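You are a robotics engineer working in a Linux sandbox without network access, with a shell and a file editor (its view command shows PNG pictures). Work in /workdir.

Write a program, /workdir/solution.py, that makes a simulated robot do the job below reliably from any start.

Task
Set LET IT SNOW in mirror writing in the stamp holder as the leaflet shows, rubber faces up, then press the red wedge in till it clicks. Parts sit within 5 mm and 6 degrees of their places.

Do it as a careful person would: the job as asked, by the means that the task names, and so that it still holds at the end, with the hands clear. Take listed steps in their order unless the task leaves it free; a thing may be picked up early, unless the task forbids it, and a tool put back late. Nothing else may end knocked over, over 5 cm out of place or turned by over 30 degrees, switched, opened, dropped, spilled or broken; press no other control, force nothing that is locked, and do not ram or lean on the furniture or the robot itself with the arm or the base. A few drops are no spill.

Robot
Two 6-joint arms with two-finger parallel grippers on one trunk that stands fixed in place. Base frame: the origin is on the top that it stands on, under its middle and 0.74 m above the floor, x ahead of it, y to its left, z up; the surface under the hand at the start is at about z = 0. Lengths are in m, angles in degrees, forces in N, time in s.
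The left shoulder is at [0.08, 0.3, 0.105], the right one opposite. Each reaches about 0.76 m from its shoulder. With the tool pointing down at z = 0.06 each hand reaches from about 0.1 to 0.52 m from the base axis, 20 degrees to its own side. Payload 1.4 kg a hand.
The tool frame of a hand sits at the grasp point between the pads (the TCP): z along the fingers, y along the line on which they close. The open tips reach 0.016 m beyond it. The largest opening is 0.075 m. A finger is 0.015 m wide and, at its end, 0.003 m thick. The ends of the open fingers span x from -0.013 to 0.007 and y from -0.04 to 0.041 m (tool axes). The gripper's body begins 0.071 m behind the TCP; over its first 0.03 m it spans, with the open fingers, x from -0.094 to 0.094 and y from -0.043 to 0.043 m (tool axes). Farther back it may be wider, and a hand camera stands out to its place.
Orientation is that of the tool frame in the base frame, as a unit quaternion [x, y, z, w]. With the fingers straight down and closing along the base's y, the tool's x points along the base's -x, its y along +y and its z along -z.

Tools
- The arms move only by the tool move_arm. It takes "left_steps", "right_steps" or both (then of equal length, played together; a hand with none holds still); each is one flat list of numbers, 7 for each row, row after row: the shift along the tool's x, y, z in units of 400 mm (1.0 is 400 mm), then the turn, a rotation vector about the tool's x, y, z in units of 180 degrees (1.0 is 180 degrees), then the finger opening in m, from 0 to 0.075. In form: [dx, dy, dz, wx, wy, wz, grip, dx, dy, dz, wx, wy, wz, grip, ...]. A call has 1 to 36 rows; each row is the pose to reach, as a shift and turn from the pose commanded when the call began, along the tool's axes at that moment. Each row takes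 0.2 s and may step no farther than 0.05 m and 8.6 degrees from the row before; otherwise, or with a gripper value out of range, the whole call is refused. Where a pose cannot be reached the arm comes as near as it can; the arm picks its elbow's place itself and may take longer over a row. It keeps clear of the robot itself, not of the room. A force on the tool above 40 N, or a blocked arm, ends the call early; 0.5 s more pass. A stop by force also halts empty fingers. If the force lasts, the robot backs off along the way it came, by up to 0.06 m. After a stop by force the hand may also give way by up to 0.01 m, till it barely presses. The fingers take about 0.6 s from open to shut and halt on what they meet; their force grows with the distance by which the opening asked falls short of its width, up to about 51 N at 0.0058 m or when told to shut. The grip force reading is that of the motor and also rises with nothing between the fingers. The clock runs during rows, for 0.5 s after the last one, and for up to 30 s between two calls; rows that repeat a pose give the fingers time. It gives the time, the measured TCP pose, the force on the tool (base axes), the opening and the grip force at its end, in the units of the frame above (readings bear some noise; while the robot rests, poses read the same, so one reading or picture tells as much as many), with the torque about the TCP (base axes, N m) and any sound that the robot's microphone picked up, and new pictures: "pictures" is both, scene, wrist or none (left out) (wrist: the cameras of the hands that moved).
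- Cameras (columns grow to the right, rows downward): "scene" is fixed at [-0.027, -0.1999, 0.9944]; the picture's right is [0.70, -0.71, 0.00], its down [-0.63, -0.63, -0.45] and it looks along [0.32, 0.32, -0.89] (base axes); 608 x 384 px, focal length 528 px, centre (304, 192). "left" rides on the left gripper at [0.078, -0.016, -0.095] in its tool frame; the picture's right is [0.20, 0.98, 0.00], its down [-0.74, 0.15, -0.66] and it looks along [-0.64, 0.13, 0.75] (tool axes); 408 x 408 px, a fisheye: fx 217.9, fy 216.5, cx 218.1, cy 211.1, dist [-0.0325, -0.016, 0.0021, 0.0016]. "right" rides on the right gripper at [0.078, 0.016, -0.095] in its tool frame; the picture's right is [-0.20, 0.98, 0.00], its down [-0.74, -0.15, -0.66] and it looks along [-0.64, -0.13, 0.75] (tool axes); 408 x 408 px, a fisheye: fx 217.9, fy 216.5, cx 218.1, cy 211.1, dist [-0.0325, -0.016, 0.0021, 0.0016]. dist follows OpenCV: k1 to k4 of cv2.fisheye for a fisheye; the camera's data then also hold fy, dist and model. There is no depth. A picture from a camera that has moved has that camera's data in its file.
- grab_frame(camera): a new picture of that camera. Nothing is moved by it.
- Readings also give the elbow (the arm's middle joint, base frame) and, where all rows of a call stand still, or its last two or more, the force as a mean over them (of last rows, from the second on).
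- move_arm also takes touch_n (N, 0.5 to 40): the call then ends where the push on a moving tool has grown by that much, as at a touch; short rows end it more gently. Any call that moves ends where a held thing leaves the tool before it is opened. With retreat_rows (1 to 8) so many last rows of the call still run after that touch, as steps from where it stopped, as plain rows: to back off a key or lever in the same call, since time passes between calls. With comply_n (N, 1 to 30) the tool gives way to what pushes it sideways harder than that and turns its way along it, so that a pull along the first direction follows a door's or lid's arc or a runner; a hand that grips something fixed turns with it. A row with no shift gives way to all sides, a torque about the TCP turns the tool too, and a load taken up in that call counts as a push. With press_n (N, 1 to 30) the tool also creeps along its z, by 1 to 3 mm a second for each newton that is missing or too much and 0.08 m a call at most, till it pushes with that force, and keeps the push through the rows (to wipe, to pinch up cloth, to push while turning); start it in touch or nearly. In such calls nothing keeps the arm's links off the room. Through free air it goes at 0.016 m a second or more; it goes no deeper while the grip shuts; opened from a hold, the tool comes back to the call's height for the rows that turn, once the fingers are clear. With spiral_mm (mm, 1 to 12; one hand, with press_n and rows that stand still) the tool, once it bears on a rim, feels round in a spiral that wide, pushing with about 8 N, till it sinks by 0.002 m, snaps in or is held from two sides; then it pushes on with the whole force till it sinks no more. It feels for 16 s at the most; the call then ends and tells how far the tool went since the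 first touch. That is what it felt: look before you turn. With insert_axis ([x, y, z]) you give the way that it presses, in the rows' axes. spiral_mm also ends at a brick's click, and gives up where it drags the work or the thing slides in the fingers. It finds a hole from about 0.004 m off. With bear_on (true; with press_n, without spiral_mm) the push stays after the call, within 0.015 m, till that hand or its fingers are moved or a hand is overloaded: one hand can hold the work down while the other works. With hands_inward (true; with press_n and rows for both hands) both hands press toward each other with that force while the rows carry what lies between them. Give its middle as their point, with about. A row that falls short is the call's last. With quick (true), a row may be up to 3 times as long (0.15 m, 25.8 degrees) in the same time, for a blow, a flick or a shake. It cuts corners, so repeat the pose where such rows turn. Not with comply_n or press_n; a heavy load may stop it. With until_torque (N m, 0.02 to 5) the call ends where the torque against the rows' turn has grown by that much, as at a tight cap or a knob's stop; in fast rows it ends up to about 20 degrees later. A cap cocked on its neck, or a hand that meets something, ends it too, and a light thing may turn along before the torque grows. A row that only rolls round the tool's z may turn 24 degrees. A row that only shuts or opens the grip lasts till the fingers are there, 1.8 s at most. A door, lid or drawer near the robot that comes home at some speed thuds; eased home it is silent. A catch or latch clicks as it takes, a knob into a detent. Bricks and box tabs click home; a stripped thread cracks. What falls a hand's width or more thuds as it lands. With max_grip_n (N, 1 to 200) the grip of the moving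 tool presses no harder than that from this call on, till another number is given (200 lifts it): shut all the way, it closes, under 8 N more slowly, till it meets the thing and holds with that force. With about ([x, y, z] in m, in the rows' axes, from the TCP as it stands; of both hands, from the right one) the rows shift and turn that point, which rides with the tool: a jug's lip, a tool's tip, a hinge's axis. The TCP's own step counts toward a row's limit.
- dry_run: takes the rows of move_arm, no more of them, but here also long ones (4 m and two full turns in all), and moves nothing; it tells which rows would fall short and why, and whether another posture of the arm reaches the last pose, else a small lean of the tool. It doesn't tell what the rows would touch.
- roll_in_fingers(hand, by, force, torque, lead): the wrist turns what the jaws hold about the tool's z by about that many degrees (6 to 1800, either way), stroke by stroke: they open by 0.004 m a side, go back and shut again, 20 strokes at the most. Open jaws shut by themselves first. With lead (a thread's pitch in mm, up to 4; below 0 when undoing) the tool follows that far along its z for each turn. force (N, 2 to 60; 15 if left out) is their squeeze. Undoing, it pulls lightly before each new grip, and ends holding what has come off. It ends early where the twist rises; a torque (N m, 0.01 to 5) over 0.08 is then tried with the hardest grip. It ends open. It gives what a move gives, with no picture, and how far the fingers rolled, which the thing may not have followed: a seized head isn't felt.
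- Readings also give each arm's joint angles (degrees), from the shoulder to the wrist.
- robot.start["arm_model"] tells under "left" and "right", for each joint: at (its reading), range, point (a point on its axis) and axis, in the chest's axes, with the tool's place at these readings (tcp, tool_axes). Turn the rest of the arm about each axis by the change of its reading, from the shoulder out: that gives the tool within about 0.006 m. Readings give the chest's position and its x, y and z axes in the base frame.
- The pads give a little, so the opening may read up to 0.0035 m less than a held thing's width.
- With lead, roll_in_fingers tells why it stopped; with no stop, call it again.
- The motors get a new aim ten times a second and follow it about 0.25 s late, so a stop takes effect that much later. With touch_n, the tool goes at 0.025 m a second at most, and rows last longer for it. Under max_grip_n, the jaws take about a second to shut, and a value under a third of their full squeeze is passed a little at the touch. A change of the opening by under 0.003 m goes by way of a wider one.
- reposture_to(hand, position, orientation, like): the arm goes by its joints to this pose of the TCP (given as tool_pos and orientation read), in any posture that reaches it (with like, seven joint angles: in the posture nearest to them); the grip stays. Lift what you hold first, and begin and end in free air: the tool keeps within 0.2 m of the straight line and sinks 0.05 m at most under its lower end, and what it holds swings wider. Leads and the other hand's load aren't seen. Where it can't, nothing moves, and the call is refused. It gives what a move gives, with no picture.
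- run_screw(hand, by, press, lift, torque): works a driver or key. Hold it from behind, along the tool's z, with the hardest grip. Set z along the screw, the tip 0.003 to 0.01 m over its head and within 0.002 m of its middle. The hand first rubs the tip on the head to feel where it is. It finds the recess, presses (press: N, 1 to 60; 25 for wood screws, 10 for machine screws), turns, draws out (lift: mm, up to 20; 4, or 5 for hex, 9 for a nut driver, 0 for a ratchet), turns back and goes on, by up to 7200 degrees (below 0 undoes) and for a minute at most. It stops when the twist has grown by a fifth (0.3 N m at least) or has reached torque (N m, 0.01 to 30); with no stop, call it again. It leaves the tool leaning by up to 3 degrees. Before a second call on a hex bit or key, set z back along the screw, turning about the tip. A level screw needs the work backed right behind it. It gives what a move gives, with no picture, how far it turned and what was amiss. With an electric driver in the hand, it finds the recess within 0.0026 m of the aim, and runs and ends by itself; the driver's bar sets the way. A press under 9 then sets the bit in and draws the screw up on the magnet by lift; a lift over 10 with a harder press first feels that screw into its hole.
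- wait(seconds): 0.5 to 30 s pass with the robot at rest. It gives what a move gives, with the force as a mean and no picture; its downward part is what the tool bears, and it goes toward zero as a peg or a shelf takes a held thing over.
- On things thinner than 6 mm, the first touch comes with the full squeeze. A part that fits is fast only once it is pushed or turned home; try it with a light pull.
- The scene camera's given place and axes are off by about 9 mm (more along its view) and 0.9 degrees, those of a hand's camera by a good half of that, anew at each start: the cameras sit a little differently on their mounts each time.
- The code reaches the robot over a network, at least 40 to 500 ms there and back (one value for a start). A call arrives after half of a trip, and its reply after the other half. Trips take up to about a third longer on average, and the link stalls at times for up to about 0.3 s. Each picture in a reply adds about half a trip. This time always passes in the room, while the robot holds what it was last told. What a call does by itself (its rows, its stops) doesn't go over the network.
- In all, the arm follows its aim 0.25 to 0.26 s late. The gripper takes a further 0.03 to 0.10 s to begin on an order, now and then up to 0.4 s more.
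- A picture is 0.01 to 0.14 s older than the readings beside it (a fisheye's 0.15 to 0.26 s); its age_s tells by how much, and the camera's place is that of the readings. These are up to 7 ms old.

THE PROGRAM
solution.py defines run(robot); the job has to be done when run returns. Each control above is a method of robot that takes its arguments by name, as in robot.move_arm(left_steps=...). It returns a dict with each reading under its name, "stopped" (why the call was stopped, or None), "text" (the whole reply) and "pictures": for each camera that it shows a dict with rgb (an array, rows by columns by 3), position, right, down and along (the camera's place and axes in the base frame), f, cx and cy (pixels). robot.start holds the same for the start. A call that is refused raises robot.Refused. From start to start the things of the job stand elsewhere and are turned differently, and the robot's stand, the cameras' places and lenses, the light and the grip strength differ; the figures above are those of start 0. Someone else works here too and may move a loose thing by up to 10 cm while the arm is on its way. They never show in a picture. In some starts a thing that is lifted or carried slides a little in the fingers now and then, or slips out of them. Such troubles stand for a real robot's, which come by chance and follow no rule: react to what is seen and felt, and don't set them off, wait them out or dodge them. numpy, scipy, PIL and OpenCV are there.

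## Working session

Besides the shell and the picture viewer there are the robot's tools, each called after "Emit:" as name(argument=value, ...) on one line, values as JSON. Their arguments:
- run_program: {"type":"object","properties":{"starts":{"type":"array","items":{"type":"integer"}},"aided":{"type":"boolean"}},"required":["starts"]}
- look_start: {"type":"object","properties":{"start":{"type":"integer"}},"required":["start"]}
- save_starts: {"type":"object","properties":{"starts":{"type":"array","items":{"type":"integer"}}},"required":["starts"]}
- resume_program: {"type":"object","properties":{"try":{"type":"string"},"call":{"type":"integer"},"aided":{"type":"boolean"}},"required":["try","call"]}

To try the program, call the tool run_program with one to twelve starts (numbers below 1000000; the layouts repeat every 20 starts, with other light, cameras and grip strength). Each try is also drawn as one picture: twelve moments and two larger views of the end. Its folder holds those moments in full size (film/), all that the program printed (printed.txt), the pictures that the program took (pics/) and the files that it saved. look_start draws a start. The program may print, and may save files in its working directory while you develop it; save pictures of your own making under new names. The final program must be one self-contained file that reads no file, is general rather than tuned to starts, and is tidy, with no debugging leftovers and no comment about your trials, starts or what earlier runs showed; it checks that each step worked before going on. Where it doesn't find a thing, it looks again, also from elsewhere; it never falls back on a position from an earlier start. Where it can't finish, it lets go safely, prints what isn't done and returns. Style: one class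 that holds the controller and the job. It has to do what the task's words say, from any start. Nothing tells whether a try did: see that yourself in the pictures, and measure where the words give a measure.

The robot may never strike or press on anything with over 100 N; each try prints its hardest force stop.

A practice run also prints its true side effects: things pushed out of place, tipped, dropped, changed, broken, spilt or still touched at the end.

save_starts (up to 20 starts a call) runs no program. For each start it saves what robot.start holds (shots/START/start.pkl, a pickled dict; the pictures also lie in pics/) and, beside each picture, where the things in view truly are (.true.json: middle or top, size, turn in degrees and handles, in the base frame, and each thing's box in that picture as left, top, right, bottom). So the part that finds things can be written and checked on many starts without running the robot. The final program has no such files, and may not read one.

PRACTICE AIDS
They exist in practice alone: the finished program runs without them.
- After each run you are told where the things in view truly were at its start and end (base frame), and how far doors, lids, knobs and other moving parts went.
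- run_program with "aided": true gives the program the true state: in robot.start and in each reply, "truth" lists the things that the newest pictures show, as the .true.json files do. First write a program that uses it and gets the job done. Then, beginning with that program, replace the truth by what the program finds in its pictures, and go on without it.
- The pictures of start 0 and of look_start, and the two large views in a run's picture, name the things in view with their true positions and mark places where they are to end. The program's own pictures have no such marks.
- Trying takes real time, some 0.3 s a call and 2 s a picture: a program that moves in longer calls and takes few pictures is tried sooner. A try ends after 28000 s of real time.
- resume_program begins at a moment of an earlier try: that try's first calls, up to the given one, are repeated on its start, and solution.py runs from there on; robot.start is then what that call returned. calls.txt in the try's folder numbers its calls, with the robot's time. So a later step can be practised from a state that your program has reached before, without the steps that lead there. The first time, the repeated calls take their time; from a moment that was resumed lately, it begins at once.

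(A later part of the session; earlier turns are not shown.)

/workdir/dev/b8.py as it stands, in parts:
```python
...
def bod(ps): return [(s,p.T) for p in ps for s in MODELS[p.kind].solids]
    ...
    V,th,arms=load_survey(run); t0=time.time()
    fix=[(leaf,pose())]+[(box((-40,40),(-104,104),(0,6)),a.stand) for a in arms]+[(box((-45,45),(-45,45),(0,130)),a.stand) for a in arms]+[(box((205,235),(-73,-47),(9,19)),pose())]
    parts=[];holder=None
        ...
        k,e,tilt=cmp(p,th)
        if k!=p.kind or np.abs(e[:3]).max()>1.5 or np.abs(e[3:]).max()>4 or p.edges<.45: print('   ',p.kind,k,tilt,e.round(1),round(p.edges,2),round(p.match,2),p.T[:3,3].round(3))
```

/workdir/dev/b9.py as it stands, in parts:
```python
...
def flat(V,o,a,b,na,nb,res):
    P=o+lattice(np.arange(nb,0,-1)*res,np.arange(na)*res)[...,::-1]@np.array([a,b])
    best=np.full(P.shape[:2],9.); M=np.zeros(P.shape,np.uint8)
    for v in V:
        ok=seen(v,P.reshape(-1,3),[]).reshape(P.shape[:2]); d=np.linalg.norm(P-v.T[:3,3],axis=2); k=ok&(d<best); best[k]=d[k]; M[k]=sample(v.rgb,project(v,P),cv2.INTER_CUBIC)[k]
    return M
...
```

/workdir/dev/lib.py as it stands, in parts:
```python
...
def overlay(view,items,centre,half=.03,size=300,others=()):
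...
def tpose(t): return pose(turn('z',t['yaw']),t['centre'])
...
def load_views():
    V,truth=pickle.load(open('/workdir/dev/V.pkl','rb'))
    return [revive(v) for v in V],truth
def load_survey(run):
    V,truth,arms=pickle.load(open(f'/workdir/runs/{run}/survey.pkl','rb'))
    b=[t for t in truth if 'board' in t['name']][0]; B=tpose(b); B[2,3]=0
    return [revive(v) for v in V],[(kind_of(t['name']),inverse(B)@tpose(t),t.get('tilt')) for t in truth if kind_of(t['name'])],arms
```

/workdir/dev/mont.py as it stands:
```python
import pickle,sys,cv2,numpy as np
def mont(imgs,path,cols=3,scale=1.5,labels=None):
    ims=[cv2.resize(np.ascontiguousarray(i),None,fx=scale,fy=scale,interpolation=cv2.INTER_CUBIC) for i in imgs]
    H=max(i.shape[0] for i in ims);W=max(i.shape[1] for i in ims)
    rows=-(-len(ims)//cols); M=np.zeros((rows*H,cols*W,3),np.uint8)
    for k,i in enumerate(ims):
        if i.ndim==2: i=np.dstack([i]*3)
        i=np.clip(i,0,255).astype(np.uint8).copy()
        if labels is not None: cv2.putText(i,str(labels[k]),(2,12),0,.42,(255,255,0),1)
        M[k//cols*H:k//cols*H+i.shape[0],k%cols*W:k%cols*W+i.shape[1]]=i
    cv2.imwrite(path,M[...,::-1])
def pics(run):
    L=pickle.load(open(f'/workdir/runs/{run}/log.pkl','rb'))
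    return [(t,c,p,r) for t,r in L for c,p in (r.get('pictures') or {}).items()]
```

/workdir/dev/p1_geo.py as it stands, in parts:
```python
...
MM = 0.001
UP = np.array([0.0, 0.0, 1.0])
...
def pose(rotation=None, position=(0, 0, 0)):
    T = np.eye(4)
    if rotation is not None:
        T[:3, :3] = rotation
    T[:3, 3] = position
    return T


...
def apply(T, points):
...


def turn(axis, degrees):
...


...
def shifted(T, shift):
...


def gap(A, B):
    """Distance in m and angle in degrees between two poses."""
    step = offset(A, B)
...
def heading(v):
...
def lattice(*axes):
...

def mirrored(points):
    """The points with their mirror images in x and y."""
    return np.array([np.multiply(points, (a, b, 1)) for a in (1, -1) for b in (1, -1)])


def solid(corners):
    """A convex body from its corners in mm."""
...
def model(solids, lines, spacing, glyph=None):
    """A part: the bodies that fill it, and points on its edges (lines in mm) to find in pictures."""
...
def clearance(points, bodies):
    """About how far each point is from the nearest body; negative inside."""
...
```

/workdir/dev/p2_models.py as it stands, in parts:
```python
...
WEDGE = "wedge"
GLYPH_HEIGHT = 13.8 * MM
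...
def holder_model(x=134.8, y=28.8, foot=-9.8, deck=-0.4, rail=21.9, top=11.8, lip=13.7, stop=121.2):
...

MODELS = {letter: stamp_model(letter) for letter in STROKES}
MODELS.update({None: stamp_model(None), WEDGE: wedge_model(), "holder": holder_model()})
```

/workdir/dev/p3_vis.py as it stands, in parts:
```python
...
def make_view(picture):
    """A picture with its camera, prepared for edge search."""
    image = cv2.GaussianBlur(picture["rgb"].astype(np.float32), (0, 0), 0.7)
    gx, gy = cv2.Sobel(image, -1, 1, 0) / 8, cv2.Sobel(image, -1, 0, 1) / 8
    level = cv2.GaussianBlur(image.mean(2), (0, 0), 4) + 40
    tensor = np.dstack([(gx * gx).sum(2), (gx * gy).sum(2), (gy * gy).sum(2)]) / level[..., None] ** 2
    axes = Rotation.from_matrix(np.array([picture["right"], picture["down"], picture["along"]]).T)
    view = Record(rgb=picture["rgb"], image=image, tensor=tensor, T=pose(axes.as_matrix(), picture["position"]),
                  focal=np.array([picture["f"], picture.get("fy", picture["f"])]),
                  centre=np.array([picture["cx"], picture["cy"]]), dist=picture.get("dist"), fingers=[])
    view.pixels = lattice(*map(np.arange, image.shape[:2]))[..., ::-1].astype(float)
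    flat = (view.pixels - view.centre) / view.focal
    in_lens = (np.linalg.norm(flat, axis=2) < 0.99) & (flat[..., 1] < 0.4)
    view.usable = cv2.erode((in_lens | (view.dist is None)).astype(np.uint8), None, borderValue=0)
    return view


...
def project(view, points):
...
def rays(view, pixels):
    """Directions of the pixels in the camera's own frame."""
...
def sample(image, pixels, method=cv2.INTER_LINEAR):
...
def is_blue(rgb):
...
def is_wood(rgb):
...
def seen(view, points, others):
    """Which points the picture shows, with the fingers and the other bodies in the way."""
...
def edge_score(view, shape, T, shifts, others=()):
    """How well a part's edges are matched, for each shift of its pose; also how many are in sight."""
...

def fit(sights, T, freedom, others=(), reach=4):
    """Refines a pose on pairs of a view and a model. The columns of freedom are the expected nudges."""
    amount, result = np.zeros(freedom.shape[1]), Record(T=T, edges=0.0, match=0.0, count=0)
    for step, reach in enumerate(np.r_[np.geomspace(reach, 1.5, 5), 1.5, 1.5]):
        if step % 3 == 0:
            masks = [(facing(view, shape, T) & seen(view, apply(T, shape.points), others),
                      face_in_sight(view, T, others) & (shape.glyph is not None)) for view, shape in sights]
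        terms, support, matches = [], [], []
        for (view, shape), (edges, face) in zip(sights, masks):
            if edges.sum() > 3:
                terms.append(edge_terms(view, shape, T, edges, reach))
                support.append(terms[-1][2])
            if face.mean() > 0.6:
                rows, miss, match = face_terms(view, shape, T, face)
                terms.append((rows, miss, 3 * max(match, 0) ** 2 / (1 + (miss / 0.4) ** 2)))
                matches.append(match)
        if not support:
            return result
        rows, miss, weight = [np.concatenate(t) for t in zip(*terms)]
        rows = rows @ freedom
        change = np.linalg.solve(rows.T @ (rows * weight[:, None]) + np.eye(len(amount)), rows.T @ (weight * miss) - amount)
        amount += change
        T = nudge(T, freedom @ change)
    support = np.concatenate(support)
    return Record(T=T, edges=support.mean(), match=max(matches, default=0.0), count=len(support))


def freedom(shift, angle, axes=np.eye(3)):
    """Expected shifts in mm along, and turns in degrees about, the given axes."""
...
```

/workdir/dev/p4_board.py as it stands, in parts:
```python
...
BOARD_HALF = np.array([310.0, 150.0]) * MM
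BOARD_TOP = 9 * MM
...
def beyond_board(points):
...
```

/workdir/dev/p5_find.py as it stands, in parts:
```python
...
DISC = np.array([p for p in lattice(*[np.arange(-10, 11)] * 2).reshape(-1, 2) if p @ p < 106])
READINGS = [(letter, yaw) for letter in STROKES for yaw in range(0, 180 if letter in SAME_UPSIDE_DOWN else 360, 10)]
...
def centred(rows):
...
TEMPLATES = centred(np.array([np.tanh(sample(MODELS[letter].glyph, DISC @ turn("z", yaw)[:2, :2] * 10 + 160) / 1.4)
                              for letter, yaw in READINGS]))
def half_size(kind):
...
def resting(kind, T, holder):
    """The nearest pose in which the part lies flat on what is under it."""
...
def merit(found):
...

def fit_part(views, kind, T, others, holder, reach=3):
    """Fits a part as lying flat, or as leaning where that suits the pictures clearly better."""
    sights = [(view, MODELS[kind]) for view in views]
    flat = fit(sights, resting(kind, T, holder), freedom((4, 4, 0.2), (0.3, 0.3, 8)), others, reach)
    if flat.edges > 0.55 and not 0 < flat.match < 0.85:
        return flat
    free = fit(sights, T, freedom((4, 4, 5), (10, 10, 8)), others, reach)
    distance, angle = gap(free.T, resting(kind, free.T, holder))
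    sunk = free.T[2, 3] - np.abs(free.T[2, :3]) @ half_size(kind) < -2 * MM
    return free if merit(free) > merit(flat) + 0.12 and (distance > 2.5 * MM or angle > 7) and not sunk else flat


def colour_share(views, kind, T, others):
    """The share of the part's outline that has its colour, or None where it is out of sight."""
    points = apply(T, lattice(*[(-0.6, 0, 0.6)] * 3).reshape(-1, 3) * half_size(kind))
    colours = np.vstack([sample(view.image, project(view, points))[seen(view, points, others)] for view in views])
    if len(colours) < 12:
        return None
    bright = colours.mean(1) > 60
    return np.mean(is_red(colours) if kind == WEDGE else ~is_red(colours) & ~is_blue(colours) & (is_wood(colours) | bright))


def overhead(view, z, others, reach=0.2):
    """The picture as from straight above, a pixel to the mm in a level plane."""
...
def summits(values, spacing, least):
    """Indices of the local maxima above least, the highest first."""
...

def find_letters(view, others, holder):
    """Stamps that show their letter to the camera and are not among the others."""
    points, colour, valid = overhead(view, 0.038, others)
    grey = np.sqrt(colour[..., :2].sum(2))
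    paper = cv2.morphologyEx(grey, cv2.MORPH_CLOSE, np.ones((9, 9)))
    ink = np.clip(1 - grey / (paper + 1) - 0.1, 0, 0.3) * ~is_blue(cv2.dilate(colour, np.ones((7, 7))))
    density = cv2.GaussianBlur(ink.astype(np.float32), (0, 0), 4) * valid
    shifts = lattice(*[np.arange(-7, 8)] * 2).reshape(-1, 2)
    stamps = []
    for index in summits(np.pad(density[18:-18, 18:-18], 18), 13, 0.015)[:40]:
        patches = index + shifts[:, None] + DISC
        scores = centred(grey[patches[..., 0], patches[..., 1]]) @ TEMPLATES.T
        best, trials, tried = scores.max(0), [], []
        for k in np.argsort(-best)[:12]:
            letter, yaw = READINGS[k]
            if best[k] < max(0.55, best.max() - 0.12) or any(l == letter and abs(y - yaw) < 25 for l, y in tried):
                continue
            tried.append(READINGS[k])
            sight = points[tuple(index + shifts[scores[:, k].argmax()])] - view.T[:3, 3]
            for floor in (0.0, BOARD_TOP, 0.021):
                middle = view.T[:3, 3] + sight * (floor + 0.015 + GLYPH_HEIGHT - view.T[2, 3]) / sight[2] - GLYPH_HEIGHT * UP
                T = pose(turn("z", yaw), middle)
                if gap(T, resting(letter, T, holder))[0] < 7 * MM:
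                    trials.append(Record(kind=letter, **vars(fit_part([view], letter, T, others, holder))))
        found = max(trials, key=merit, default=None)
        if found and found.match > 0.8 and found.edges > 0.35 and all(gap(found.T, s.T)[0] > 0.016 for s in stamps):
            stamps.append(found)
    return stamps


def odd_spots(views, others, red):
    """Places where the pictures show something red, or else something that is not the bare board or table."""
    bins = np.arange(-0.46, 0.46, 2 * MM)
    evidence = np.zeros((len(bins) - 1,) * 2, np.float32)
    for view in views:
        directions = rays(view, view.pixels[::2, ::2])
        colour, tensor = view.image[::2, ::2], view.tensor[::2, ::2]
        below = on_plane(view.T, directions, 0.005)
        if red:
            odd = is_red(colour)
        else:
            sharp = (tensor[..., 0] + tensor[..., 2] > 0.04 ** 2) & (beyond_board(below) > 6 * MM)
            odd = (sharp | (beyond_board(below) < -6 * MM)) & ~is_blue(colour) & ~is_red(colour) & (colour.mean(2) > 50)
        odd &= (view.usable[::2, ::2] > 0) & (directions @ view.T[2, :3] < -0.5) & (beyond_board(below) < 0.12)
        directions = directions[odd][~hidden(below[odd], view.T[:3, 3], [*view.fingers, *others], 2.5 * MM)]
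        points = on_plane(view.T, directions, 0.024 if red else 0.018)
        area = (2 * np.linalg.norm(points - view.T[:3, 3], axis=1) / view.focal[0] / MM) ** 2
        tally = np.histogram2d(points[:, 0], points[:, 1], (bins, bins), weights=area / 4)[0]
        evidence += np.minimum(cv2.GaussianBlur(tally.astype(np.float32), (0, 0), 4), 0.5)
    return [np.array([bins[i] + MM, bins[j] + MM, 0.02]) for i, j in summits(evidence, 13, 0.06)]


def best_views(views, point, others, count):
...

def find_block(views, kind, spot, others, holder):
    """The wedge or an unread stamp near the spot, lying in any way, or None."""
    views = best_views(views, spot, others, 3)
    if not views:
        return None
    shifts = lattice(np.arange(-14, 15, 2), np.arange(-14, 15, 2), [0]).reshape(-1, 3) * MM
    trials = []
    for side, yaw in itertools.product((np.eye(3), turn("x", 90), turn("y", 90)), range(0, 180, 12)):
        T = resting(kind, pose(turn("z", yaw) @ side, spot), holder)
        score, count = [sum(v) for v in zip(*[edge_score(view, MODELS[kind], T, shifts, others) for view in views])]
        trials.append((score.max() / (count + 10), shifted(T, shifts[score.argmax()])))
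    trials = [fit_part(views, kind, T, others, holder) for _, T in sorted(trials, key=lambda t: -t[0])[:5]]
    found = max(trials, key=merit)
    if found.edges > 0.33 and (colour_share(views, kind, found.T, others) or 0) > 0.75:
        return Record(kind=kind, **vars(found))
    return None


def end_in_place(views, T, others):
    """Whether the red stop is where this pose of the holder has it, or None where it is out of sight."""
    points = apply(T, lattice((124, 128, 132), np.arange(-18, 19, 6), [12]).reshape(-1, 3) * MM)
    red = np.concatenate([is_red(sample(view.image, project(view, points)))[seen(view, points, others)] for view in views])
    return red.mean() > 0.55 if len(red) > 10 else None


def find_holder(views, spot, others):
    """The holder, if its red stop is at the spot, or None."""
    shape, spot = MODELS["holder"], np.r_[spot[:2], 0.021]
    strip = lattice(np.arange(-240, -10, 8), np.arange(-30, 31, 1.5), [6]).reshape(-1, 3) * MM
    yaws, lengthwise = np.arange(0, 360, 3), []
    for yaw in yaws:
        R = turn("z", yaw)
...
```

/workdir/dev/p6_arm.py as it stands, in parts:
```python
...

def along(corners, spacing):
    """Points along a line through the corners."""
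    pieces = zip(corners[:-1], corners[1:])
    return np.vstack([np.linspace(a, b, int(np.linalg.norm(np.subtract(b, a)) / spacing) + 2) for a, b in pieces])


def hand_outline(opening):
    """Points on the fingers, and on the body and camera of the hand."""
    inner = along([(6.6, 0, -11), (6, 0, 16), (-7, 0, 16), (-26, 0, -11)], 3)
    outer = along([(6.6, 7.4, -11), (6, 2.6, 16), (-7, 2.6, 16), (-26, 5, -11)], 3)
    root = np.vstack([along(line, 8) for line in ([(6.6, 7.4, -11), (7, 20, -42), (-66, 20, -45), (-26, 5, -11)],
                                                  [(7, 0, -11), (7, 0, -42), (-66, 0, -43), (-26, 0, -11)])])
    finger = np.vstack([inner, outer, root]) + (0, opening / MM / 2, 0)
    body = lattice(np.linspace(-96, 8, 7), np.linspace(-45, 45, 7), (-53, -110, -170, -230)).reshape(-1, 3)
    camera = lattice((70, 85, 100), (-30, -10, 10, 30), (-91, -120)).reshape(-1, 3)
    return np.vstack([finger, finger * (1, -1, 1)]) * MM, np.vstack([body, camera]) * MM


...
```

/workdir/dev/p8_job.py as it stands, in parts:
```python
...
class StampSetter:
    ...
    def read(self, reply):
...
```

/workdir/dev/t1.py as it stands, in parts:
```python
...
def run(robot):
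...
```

View /workdir/v/a.png

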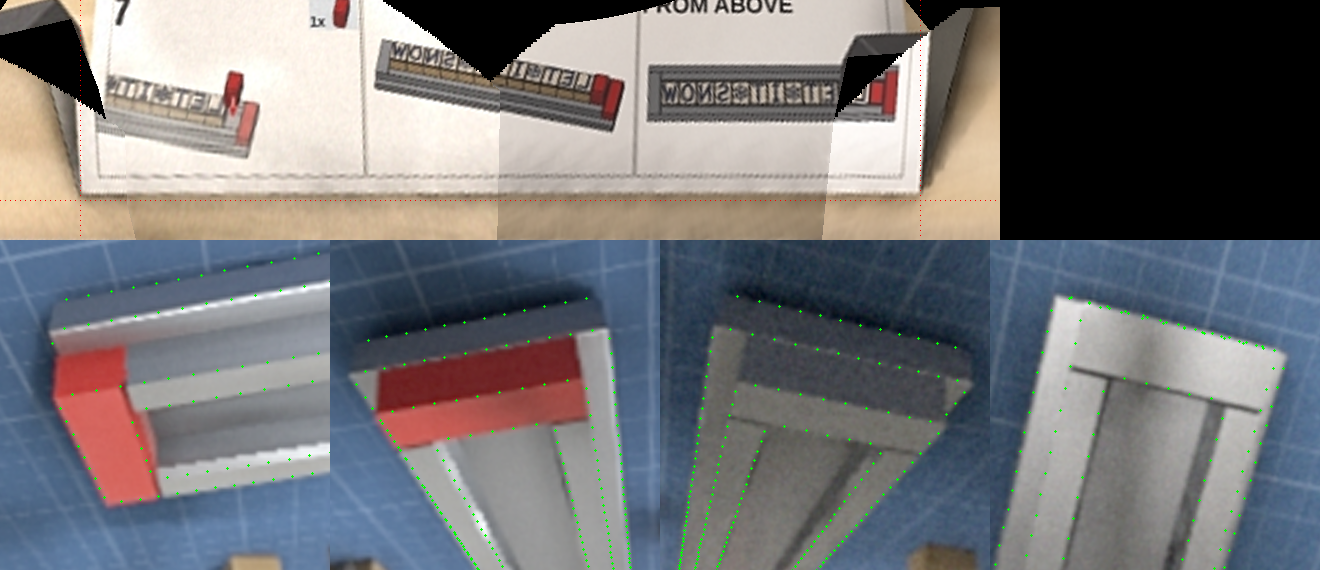

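```bash
cd /workdir/dev; python - <<'E'
s=open('p2_models.py').read()
s=s.replace('''MODELS = {letter''','''def leaflet_model():
    """The folded leaflet, about the middle of its front foot."""
    lines = [[(-210, 3), (210, 3)], [(-201.5, 12), (201.5, 12)]]
    lines += [[(x, 12), (x, 130)] for x in (-210, -201.5, -67, 67, 201.5, 210)]
    slope = turn("x", 70)[:, :2].T
    return model([solid([(x, y, z) for x in (-211, 211) for y, z in ((0, 0), (96.5, 265), (193, 0))])], lines @ slope, 8)


MODELS = {letter''').replace('"holder": holder_model()})','"holder": holder_model(), "leaflet": leaflet_model()})')
open('p2_models.py','w').write(s)
s=open('p3_vis.py').read()
s=s.replace('''    axes = Rotation.from_matrix(np.array([picture''','''    tensor[cv2.erode(is_blue(image).astype(np.uint8), np.ones((5, 5))) > 0] = 0
    axes = Rotation.from_matrix(np.array([picture''')
s=s.replace('''def fit(sights''','''def in_the_way(others, views, point, radius):
    """Those of the other bodies that may hide something within radius of the point."""
    if not others:
        return []
    middles = np.array([apply(T, body.middle) for body, T in others]) - point
    near = np.zeros(len(others), bool)
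    for view in views:
        way = view.T[:3, 3] - point
        aside = middles - np.outer((middles @ way / (way @ way)).clip(0, 1), way)
        near |= np.linalg.norm(aside, axis=1) < radius + np.array([body.radius for body, _ in others])
    return list(itertools.compress(others, near))


def fit(sights''')
s=s.replace('''    for step, reach in enumerate(np.r_[np.geomspace(reach, 1.5, 5), 1.5, 1.5]):
        if step % 3 == 0:''','''    others = in_the_way(others, [view for view, _ in sights], T[:3, 3], np.abs(sights[0][1].points).max() * 1.7)
    for step, reach in enumerate(np.r_[np.geomspace(reach, 1.5, 4), 1.5, 1.5]):
        if step % 3 == 0:''')
open('p3_vis.py','w').write(s)
s=open('p5_find.py').read()
a=s.index('def fit_part'); b=s.index('def colour_share')
s=s[:a]+'''def fit_flat(views, kind, T, others, holder):
    sights = [(view, MODELS[kind]) for view in views]
    return Record(kind=kind, **vars(fit(sights, resting(kind, T, holder), freedom((4, 4, 0.2), (0.3, 0.3, 8)), others, 3)))


def allow_lean(views, flat, T, others, holder):
    """The flat fit of a part, or one from T in which it leans, where that suits the pictures clearly better."""
    if flat.edges > 0.55 and not 0 < flat.match < 0.85:
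        return flat
    free = fit([(view, MODELS[flat.kind]) for view in views], T, freedom((4, 4, 5), (10, 10, 8)), others, 3)
    distance, angle = gap(free.T, resting(flat.kind, free.T, holder))
    lowest = free.T[2, 3] - np.abs(free.T[2, :3]) @ half_size(flat.kind)
    better = merit(free) > merit(flat) + 0.15 and (distance > 3 * MM or angle > 8) and lowest > -2 * MM
    return Record(kind=flat.kind, **vars(free)) if better else flat


'''+s[b:]
a=s.index('def find_letters'); b=s.index('def odd_spots')
s=s[:a]+'''def find_letters(view, others, holder):
    """Stamps that show their letter to the camera and are not among the others."""
    points, colour, valid = overhead(view, 0.038, others)
    grey = np.sqrt(colour[..., :2].sum(2))
    paper = cv2.morphologyEx(grey, cv2.MORPH_CLOSE, np.ones((9, 9)))
    ink = np.clip(1 - grey / (paper + 1) - 0.1, 0, 0.3) * ~is_blue(cv2.dilate(colour, np.ones((7, 7)))) * ~is_wood(colour)
    density = cv2.GaussianBlur(ink.astype(np.float32), (0, 0), 4) * valid
    shifts = lattice(*[np.arange(-7, 8)] * 2).reshape(-1, 2)
    stamps = []
    for index in summits(np.pad(density[18:-18, 18:-18], 18), 13, 0.012)[:30]:
        patches = index + shifts[:, None] + DISC
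        scores = centred(grey[patches[..., 0], patches[..., 1]]) @ TEMPLATES.T
        best, trials, tried = scores.max(0), [], []
        for k in np.argsort(-best)[:12]:
            letter, yaw = READINGS[k]
            if best[k] < max(0.6, best.max() - 0.1) or any(l == letter and abs(y - yaw) < 25 for l, y in tried):
                continue
            tried.append(READINGS[k])
            sight = points[tuple(index + shifts[scores[:, k].argmax()])] - view.T[:3, 3]
            for height in (0.015, 0.024, 0.034):
                middle = view.T[:3, 3] + sight * (height + GLYPH_HEIGHT - view.T[2, 3]) / sight[2] - GLYPH_HEIGHT * UP
                T = pose(turn("z", yaw), middle)
                if gap(T, resting(letter, T, holder))[0] < 7 * MM and clearance(middle[None], others)[0] > 0:
                    trials.append(fit_flat([view], letter, T, others, holder))
        if trials:
            found = max(trials, key=merit)
            found = allow_lean([view], found, found.T, others, holder)
            if is_stamp(found) and all(gap(found.T, s.T)[0] > 0.016 for s in stamps):
                stamps.append(found)
    return stamps


def is_stamp(found):
    return found.match > 0.8 and merit(found) > 1.28


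def without_rim(view):
    """A copy of the view in which the rim of the board is left out."""
    corners = np.c_[BOARD_HALF * [(1, 1), (1, -1), (-1, -1), (-1, 1), (1, 1)], np.zeros(5)]
    mask = np.ones_like(view.usable)
    for z in np.linspace(-2 * MM, BOARD_TOP, 4):
        line = project(view, along(corners + z * UP, 0.01))
        cv2.polylines(mask, [line.round().astype(np.int32)], False, 0, 4)
    return Record(**{**vars(view), "usable": view.usable & mask, "tensor": view.tensor * mask[..., None]})


'''+s[b:]
s=s.replace('''    for view in views:
        directions = rays(view, view.pixels[::2, ::2])''','''    for view in map(without_rim, views):
        directions = rays(view, view.pixels[::2, ::2])''')
s=s.replace('''            sharp = (tensor[..., 0] + tensor[..., 2] > 0.04 ** 2) & (beyond_board(below) > 6 * MM)
            odd = (sharp | (beyond_board(below) < -6 * MM)) &''','''            sharp = tensor[..., 0] + tensor[..., 2] > 0.04 ** 2
            odd = (sharp | (beyond_board(below) < -3 * MM)) &''')
a=s.index('def find_block'); b=s.index('def end_in_place')
s=s[:a]+'''def find_block(views, kind, spot, others, holder):
    """The wedge or an unread stamp near the spot, lying in any way, or None."""
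    views = [Record(**{**vars(without_rim(view)), "usable": view.usable}) for view in best_views(views, spot, others, 3)]
    if not views:
        return None
    others = in_the_way(others, views, spot, 0.04)
    shifts = lattice(np.arange(-14, 15, 2), np.arange(-14, 15, 2), [0]).reshape(-1, 3) * MM
    trials = []
    for side, yaw in itertools.product((np.eye(3), turn("x", 90), turn("y", 90)), range(0, 180, 12)):
        T = resting(kind, pose(turn("z", yaw) @ side, spot), holder)
        score, count = [sum(v) for v in zip(*[edge_score(view, MODELS[kind], T, shifts, others) for view in views])]
        trials.append((score.max() / (count + 10), shifted(T, shifts[score.argmax()])))
    found = max((fit_flat(views, kind, T, others, holder) for _, T in sorted(trials, key=lambda t: -t[0])[:5]), key=merit)
    found = allow_lean(views, found, found.T, others, holder)
    apart = clearance(found.T[None, :3, 3], others)[0] > 4 * MM
    return found if apart and found.edges > 0.25 and (colour_share(views, kind, found.T, others) or 0) > 0.85 else None


def find_leaflet(views):
    """The leaflet, which stands behind the board."""
    shape = MODELS["leaflet"]
    shifts = lattice(np.arange(-60, 61, 2), np.arange(-30, 41, 2), [0]).reshape(-1, 3) * MM
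    trials = []
    for yaw in np.arange(-8, 8.1):
        T = pose(turn("z", yaw), (0, BOARD_HALF[1] + 0.02, 0))
        score = sum(edge_score(view, shape, T, shifts)[0] for view in views if view.T[1, 3] > -0.03)
        trials.append((score.max(), shifted(T, shifts[score.argmax()])))
    return Record(kind="leaflet", T=max(trials, key=lambda t: t[0])[1])


'''+s[b:]
open('p5_find.py','w').write(s)
s=open('p6_arm.py').read()
a=s.index('def along('); b=s.index('def hand_outline')
al=s[a:b]; open('p6_arm.py','w').write(s[:a]+s[b:])
s=open('p1_geo.py').read(); s=s.replace('def mirrored(',al+'def mirrored('); open('p1_geo.py','w').write(s)
s=open('b8.py').read()
s=s.replace("fix=[(leaf,pose())]+","L=find_leaflet(V); print(run,'leaf',L.T[:2,3].round(3),heading(L.T[:,0]).round(),round(time.time()-t0,1),end=''); t0=time.time()\n    fix=bod([L])+")
s=s.replace("np.abs(e[:3]).max()>1.5","np.abs(e[:3]).max()>3")
open('b8.py','w').write(s)
E
sed -i '1i import os; os.environ["OMP_NUM_THREADS"]=os.environ["OPENBLAS_NUM_THREADS"]="1"' lib.py; python b8.py 008_start0 009_start{1,3,4,8,9,12}
```

```text
008_start0 leaf [0.02 0.18] -1.0 0.9 holder ('holder', array([-0.01,  0.96,  0.48,  6.6 , -0.47, -0.31]), 7) 0.48 6.6
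 spots 1 spots 33008_start0 2 **AEHILNOSTTW [1.6 6.  6.7]
    None N 0 [132.4 107.9 -12.  -86.3  27.  -20.7] 0.26 0.0 [0.4  0.24 0.01]
009_start1 leaf [0.01 0.18] -1.0 0.7 holder ('holder', array([-0.03,  0.11,  0.36, -1.1 ,  0.07,  0.03]), 0) 0.6 1.1
 spots 1 spots 43009_start1 2 **AHILNOSTTWw [ 1.7  6.6 13.3]
    None E 90 [  0.2   3.6  -0.1 -79.8 -42.5 -14.1] 0.45 0.0 [ 0.09 -0.17  0.01]
009_start3 leaf [0.   0.17] 0.0 0.9 holder ('holder', array([-0.02,  0.15,  0.26, -0.74,  0.22, -0.3 ]), 0) 0.63 0.8
 spots 1 spots 38009_start3 2 **AEHINOSTTWw [ 3.   9.6 11.2]
    None L 90 [  -0.9    0.2    0.  -101.4   65.7  119.9] 0.45 0.0 [ 0.34 -0.03  0.01]
009_start4 leaf [0.   0.17] 0.0 1.2 holder ('holder', array([-0.3 ,  0.06,  0.19, -0.99,  0.04, -0.15]), 0) 0.64 1.0
 spots 1 spots 38009_start4 2 **AHILNOSTTWw [ 2.  11.5 13. ]
    None E 90 [  -0.6    1.1   -0.1    8.7 -126.8  127.3] 0.55 0.0 [-0.03 -0.18  0.01]
    None T 0 [67.3 -9.8 -9.  -0.  -0.  23.5] 0.31 0.0 [0.38 0.04 0.01]
009_start8 leaf [0.01 0.17] -1.0 1.0 holder ('holder', array([-0.32,  0.03, -0.13, -0.87,  0.43,  0.26]), 0) 0.56 1.0
 spots 1 spots 29009_start8 2 **AEHILNOTTWw [ 1.6 10.4  9.1]
    None S 90 [ -1.    3.   -0.  -30.8 -90.8 -75.5] 0.45 0.0 [ 0.13 -0.18  0.01]
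    None T 0 [-62.   84.8   0.    0.   -0.  144.1] 0.27 0.0 [0.24 0.26 0.01]
    None T 0 [ 78.2 -45.7  -5.   22.8 -94.4 -65.5] 0.26 0.0 [0.38 0.13 0.01]
    None L 0 [ 82.1 116.5 -14.  -75.   65.6 -75.5] 0.38 0.0 [0.37 0.04 0.01]
009_start9 leaf [0.02 0.18] 1.0 1.2 holder ('holder', array([ 0.05,  0.06,  0.47,  0.53, -0.63, -0.37]), 1) 0.62 0.8
 spots 1 spots 28009_start9 2 **AEHILOSTTWw [ 1.6 11.9 10.2]
    None * 0 [  31.2 -142.4   -9.     0.    -0.   -12. ] 0.31 0.0 [-0.13 -0.21  0.01]
    None N 0 [-0.6 -0.5 -0.  -0.  -0.  -1.6] 0.47 0.0 [0.33 0.07 0.01]
    None N 0 [  -0.8 -124.9   -3.   -92.4   37.6   40.1] 0.27 0.0 [ 0.33 -0.06  0.01]
009_start12 leaf [0.01 0.18] 0.0 1.3 holder ('holder', array([ 0.12,  0.24, -0.74,  0.27,  0.17, -0.05]), 0) 0.51 0.3
 spots 1 spots 35009_start12 3 **AEHILNOSTTWw [ 1.8 12.8 14.2]
    wedge wedge 90 [  0.   -0.9  -0.  -90.6  -3.    8. ] 0.44 0.0 [ 0.22 -0.19  0.01]
```

```bash
cd /workdir/dev; cat > c1.py <<'E'
from lib import *
ims=[];lab=[]
V,th,arms=load_survey('008_start0'); T=[t[1] for t in th if t[0]==WEDGE][0]
B=best_views(V,T[:3,3],[],3)
r=fit_flat(B,WEDGE,T,[],None); print(r.edges,colour_share(B,WEDGE,r.T,[]),odd_spots(V,[],True),T[:3,3])
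for v in B[:2]: ims.append(overlay(v,[(MODELS[WEDGE],r.T)],T[:3,3],.025,260)); print(sample(v.image,project(v,T[None,:3,3]+.016*UP)))
V2,truth=load_views()
for run in('006_start2',):
  T=[tpose(t) for t in truth[run] if 'wedge' in t['name']][0]; c=T[:3,3]
  S=sorted([v for v in V2 if v.run[4:]==run[4:] and seen(v,c[None],[])[0]],key=lambda v:np.linalg.norm(v.T[:3,3]-c))[:8]
  T=fit([(v,MODELS[WEDGE]) for v in S],T,freedom((3,3,.01),(.01,.01,5))).T
  ims+=[overlay(v,[(MODELS[WEDGE],T)],c,.025,260) for v in S]
mont(ims,'../v/a.png',5,1)
E
python c1.py
```

```text
0.7014888925608637 0.8395061728395061 [array([0.08, 0.02, 0.02]), array([-0.07, -0.19,  0.02]), array([0.07, 0.21, 0.02]), array([0.21, 0.21, 0.02]), array([-0.11,  0.22,  0.02])] [0.08 0.01 0.03]
[[254.3  159.36 148.54]]
[[182.74  47.76  38.86]]
```

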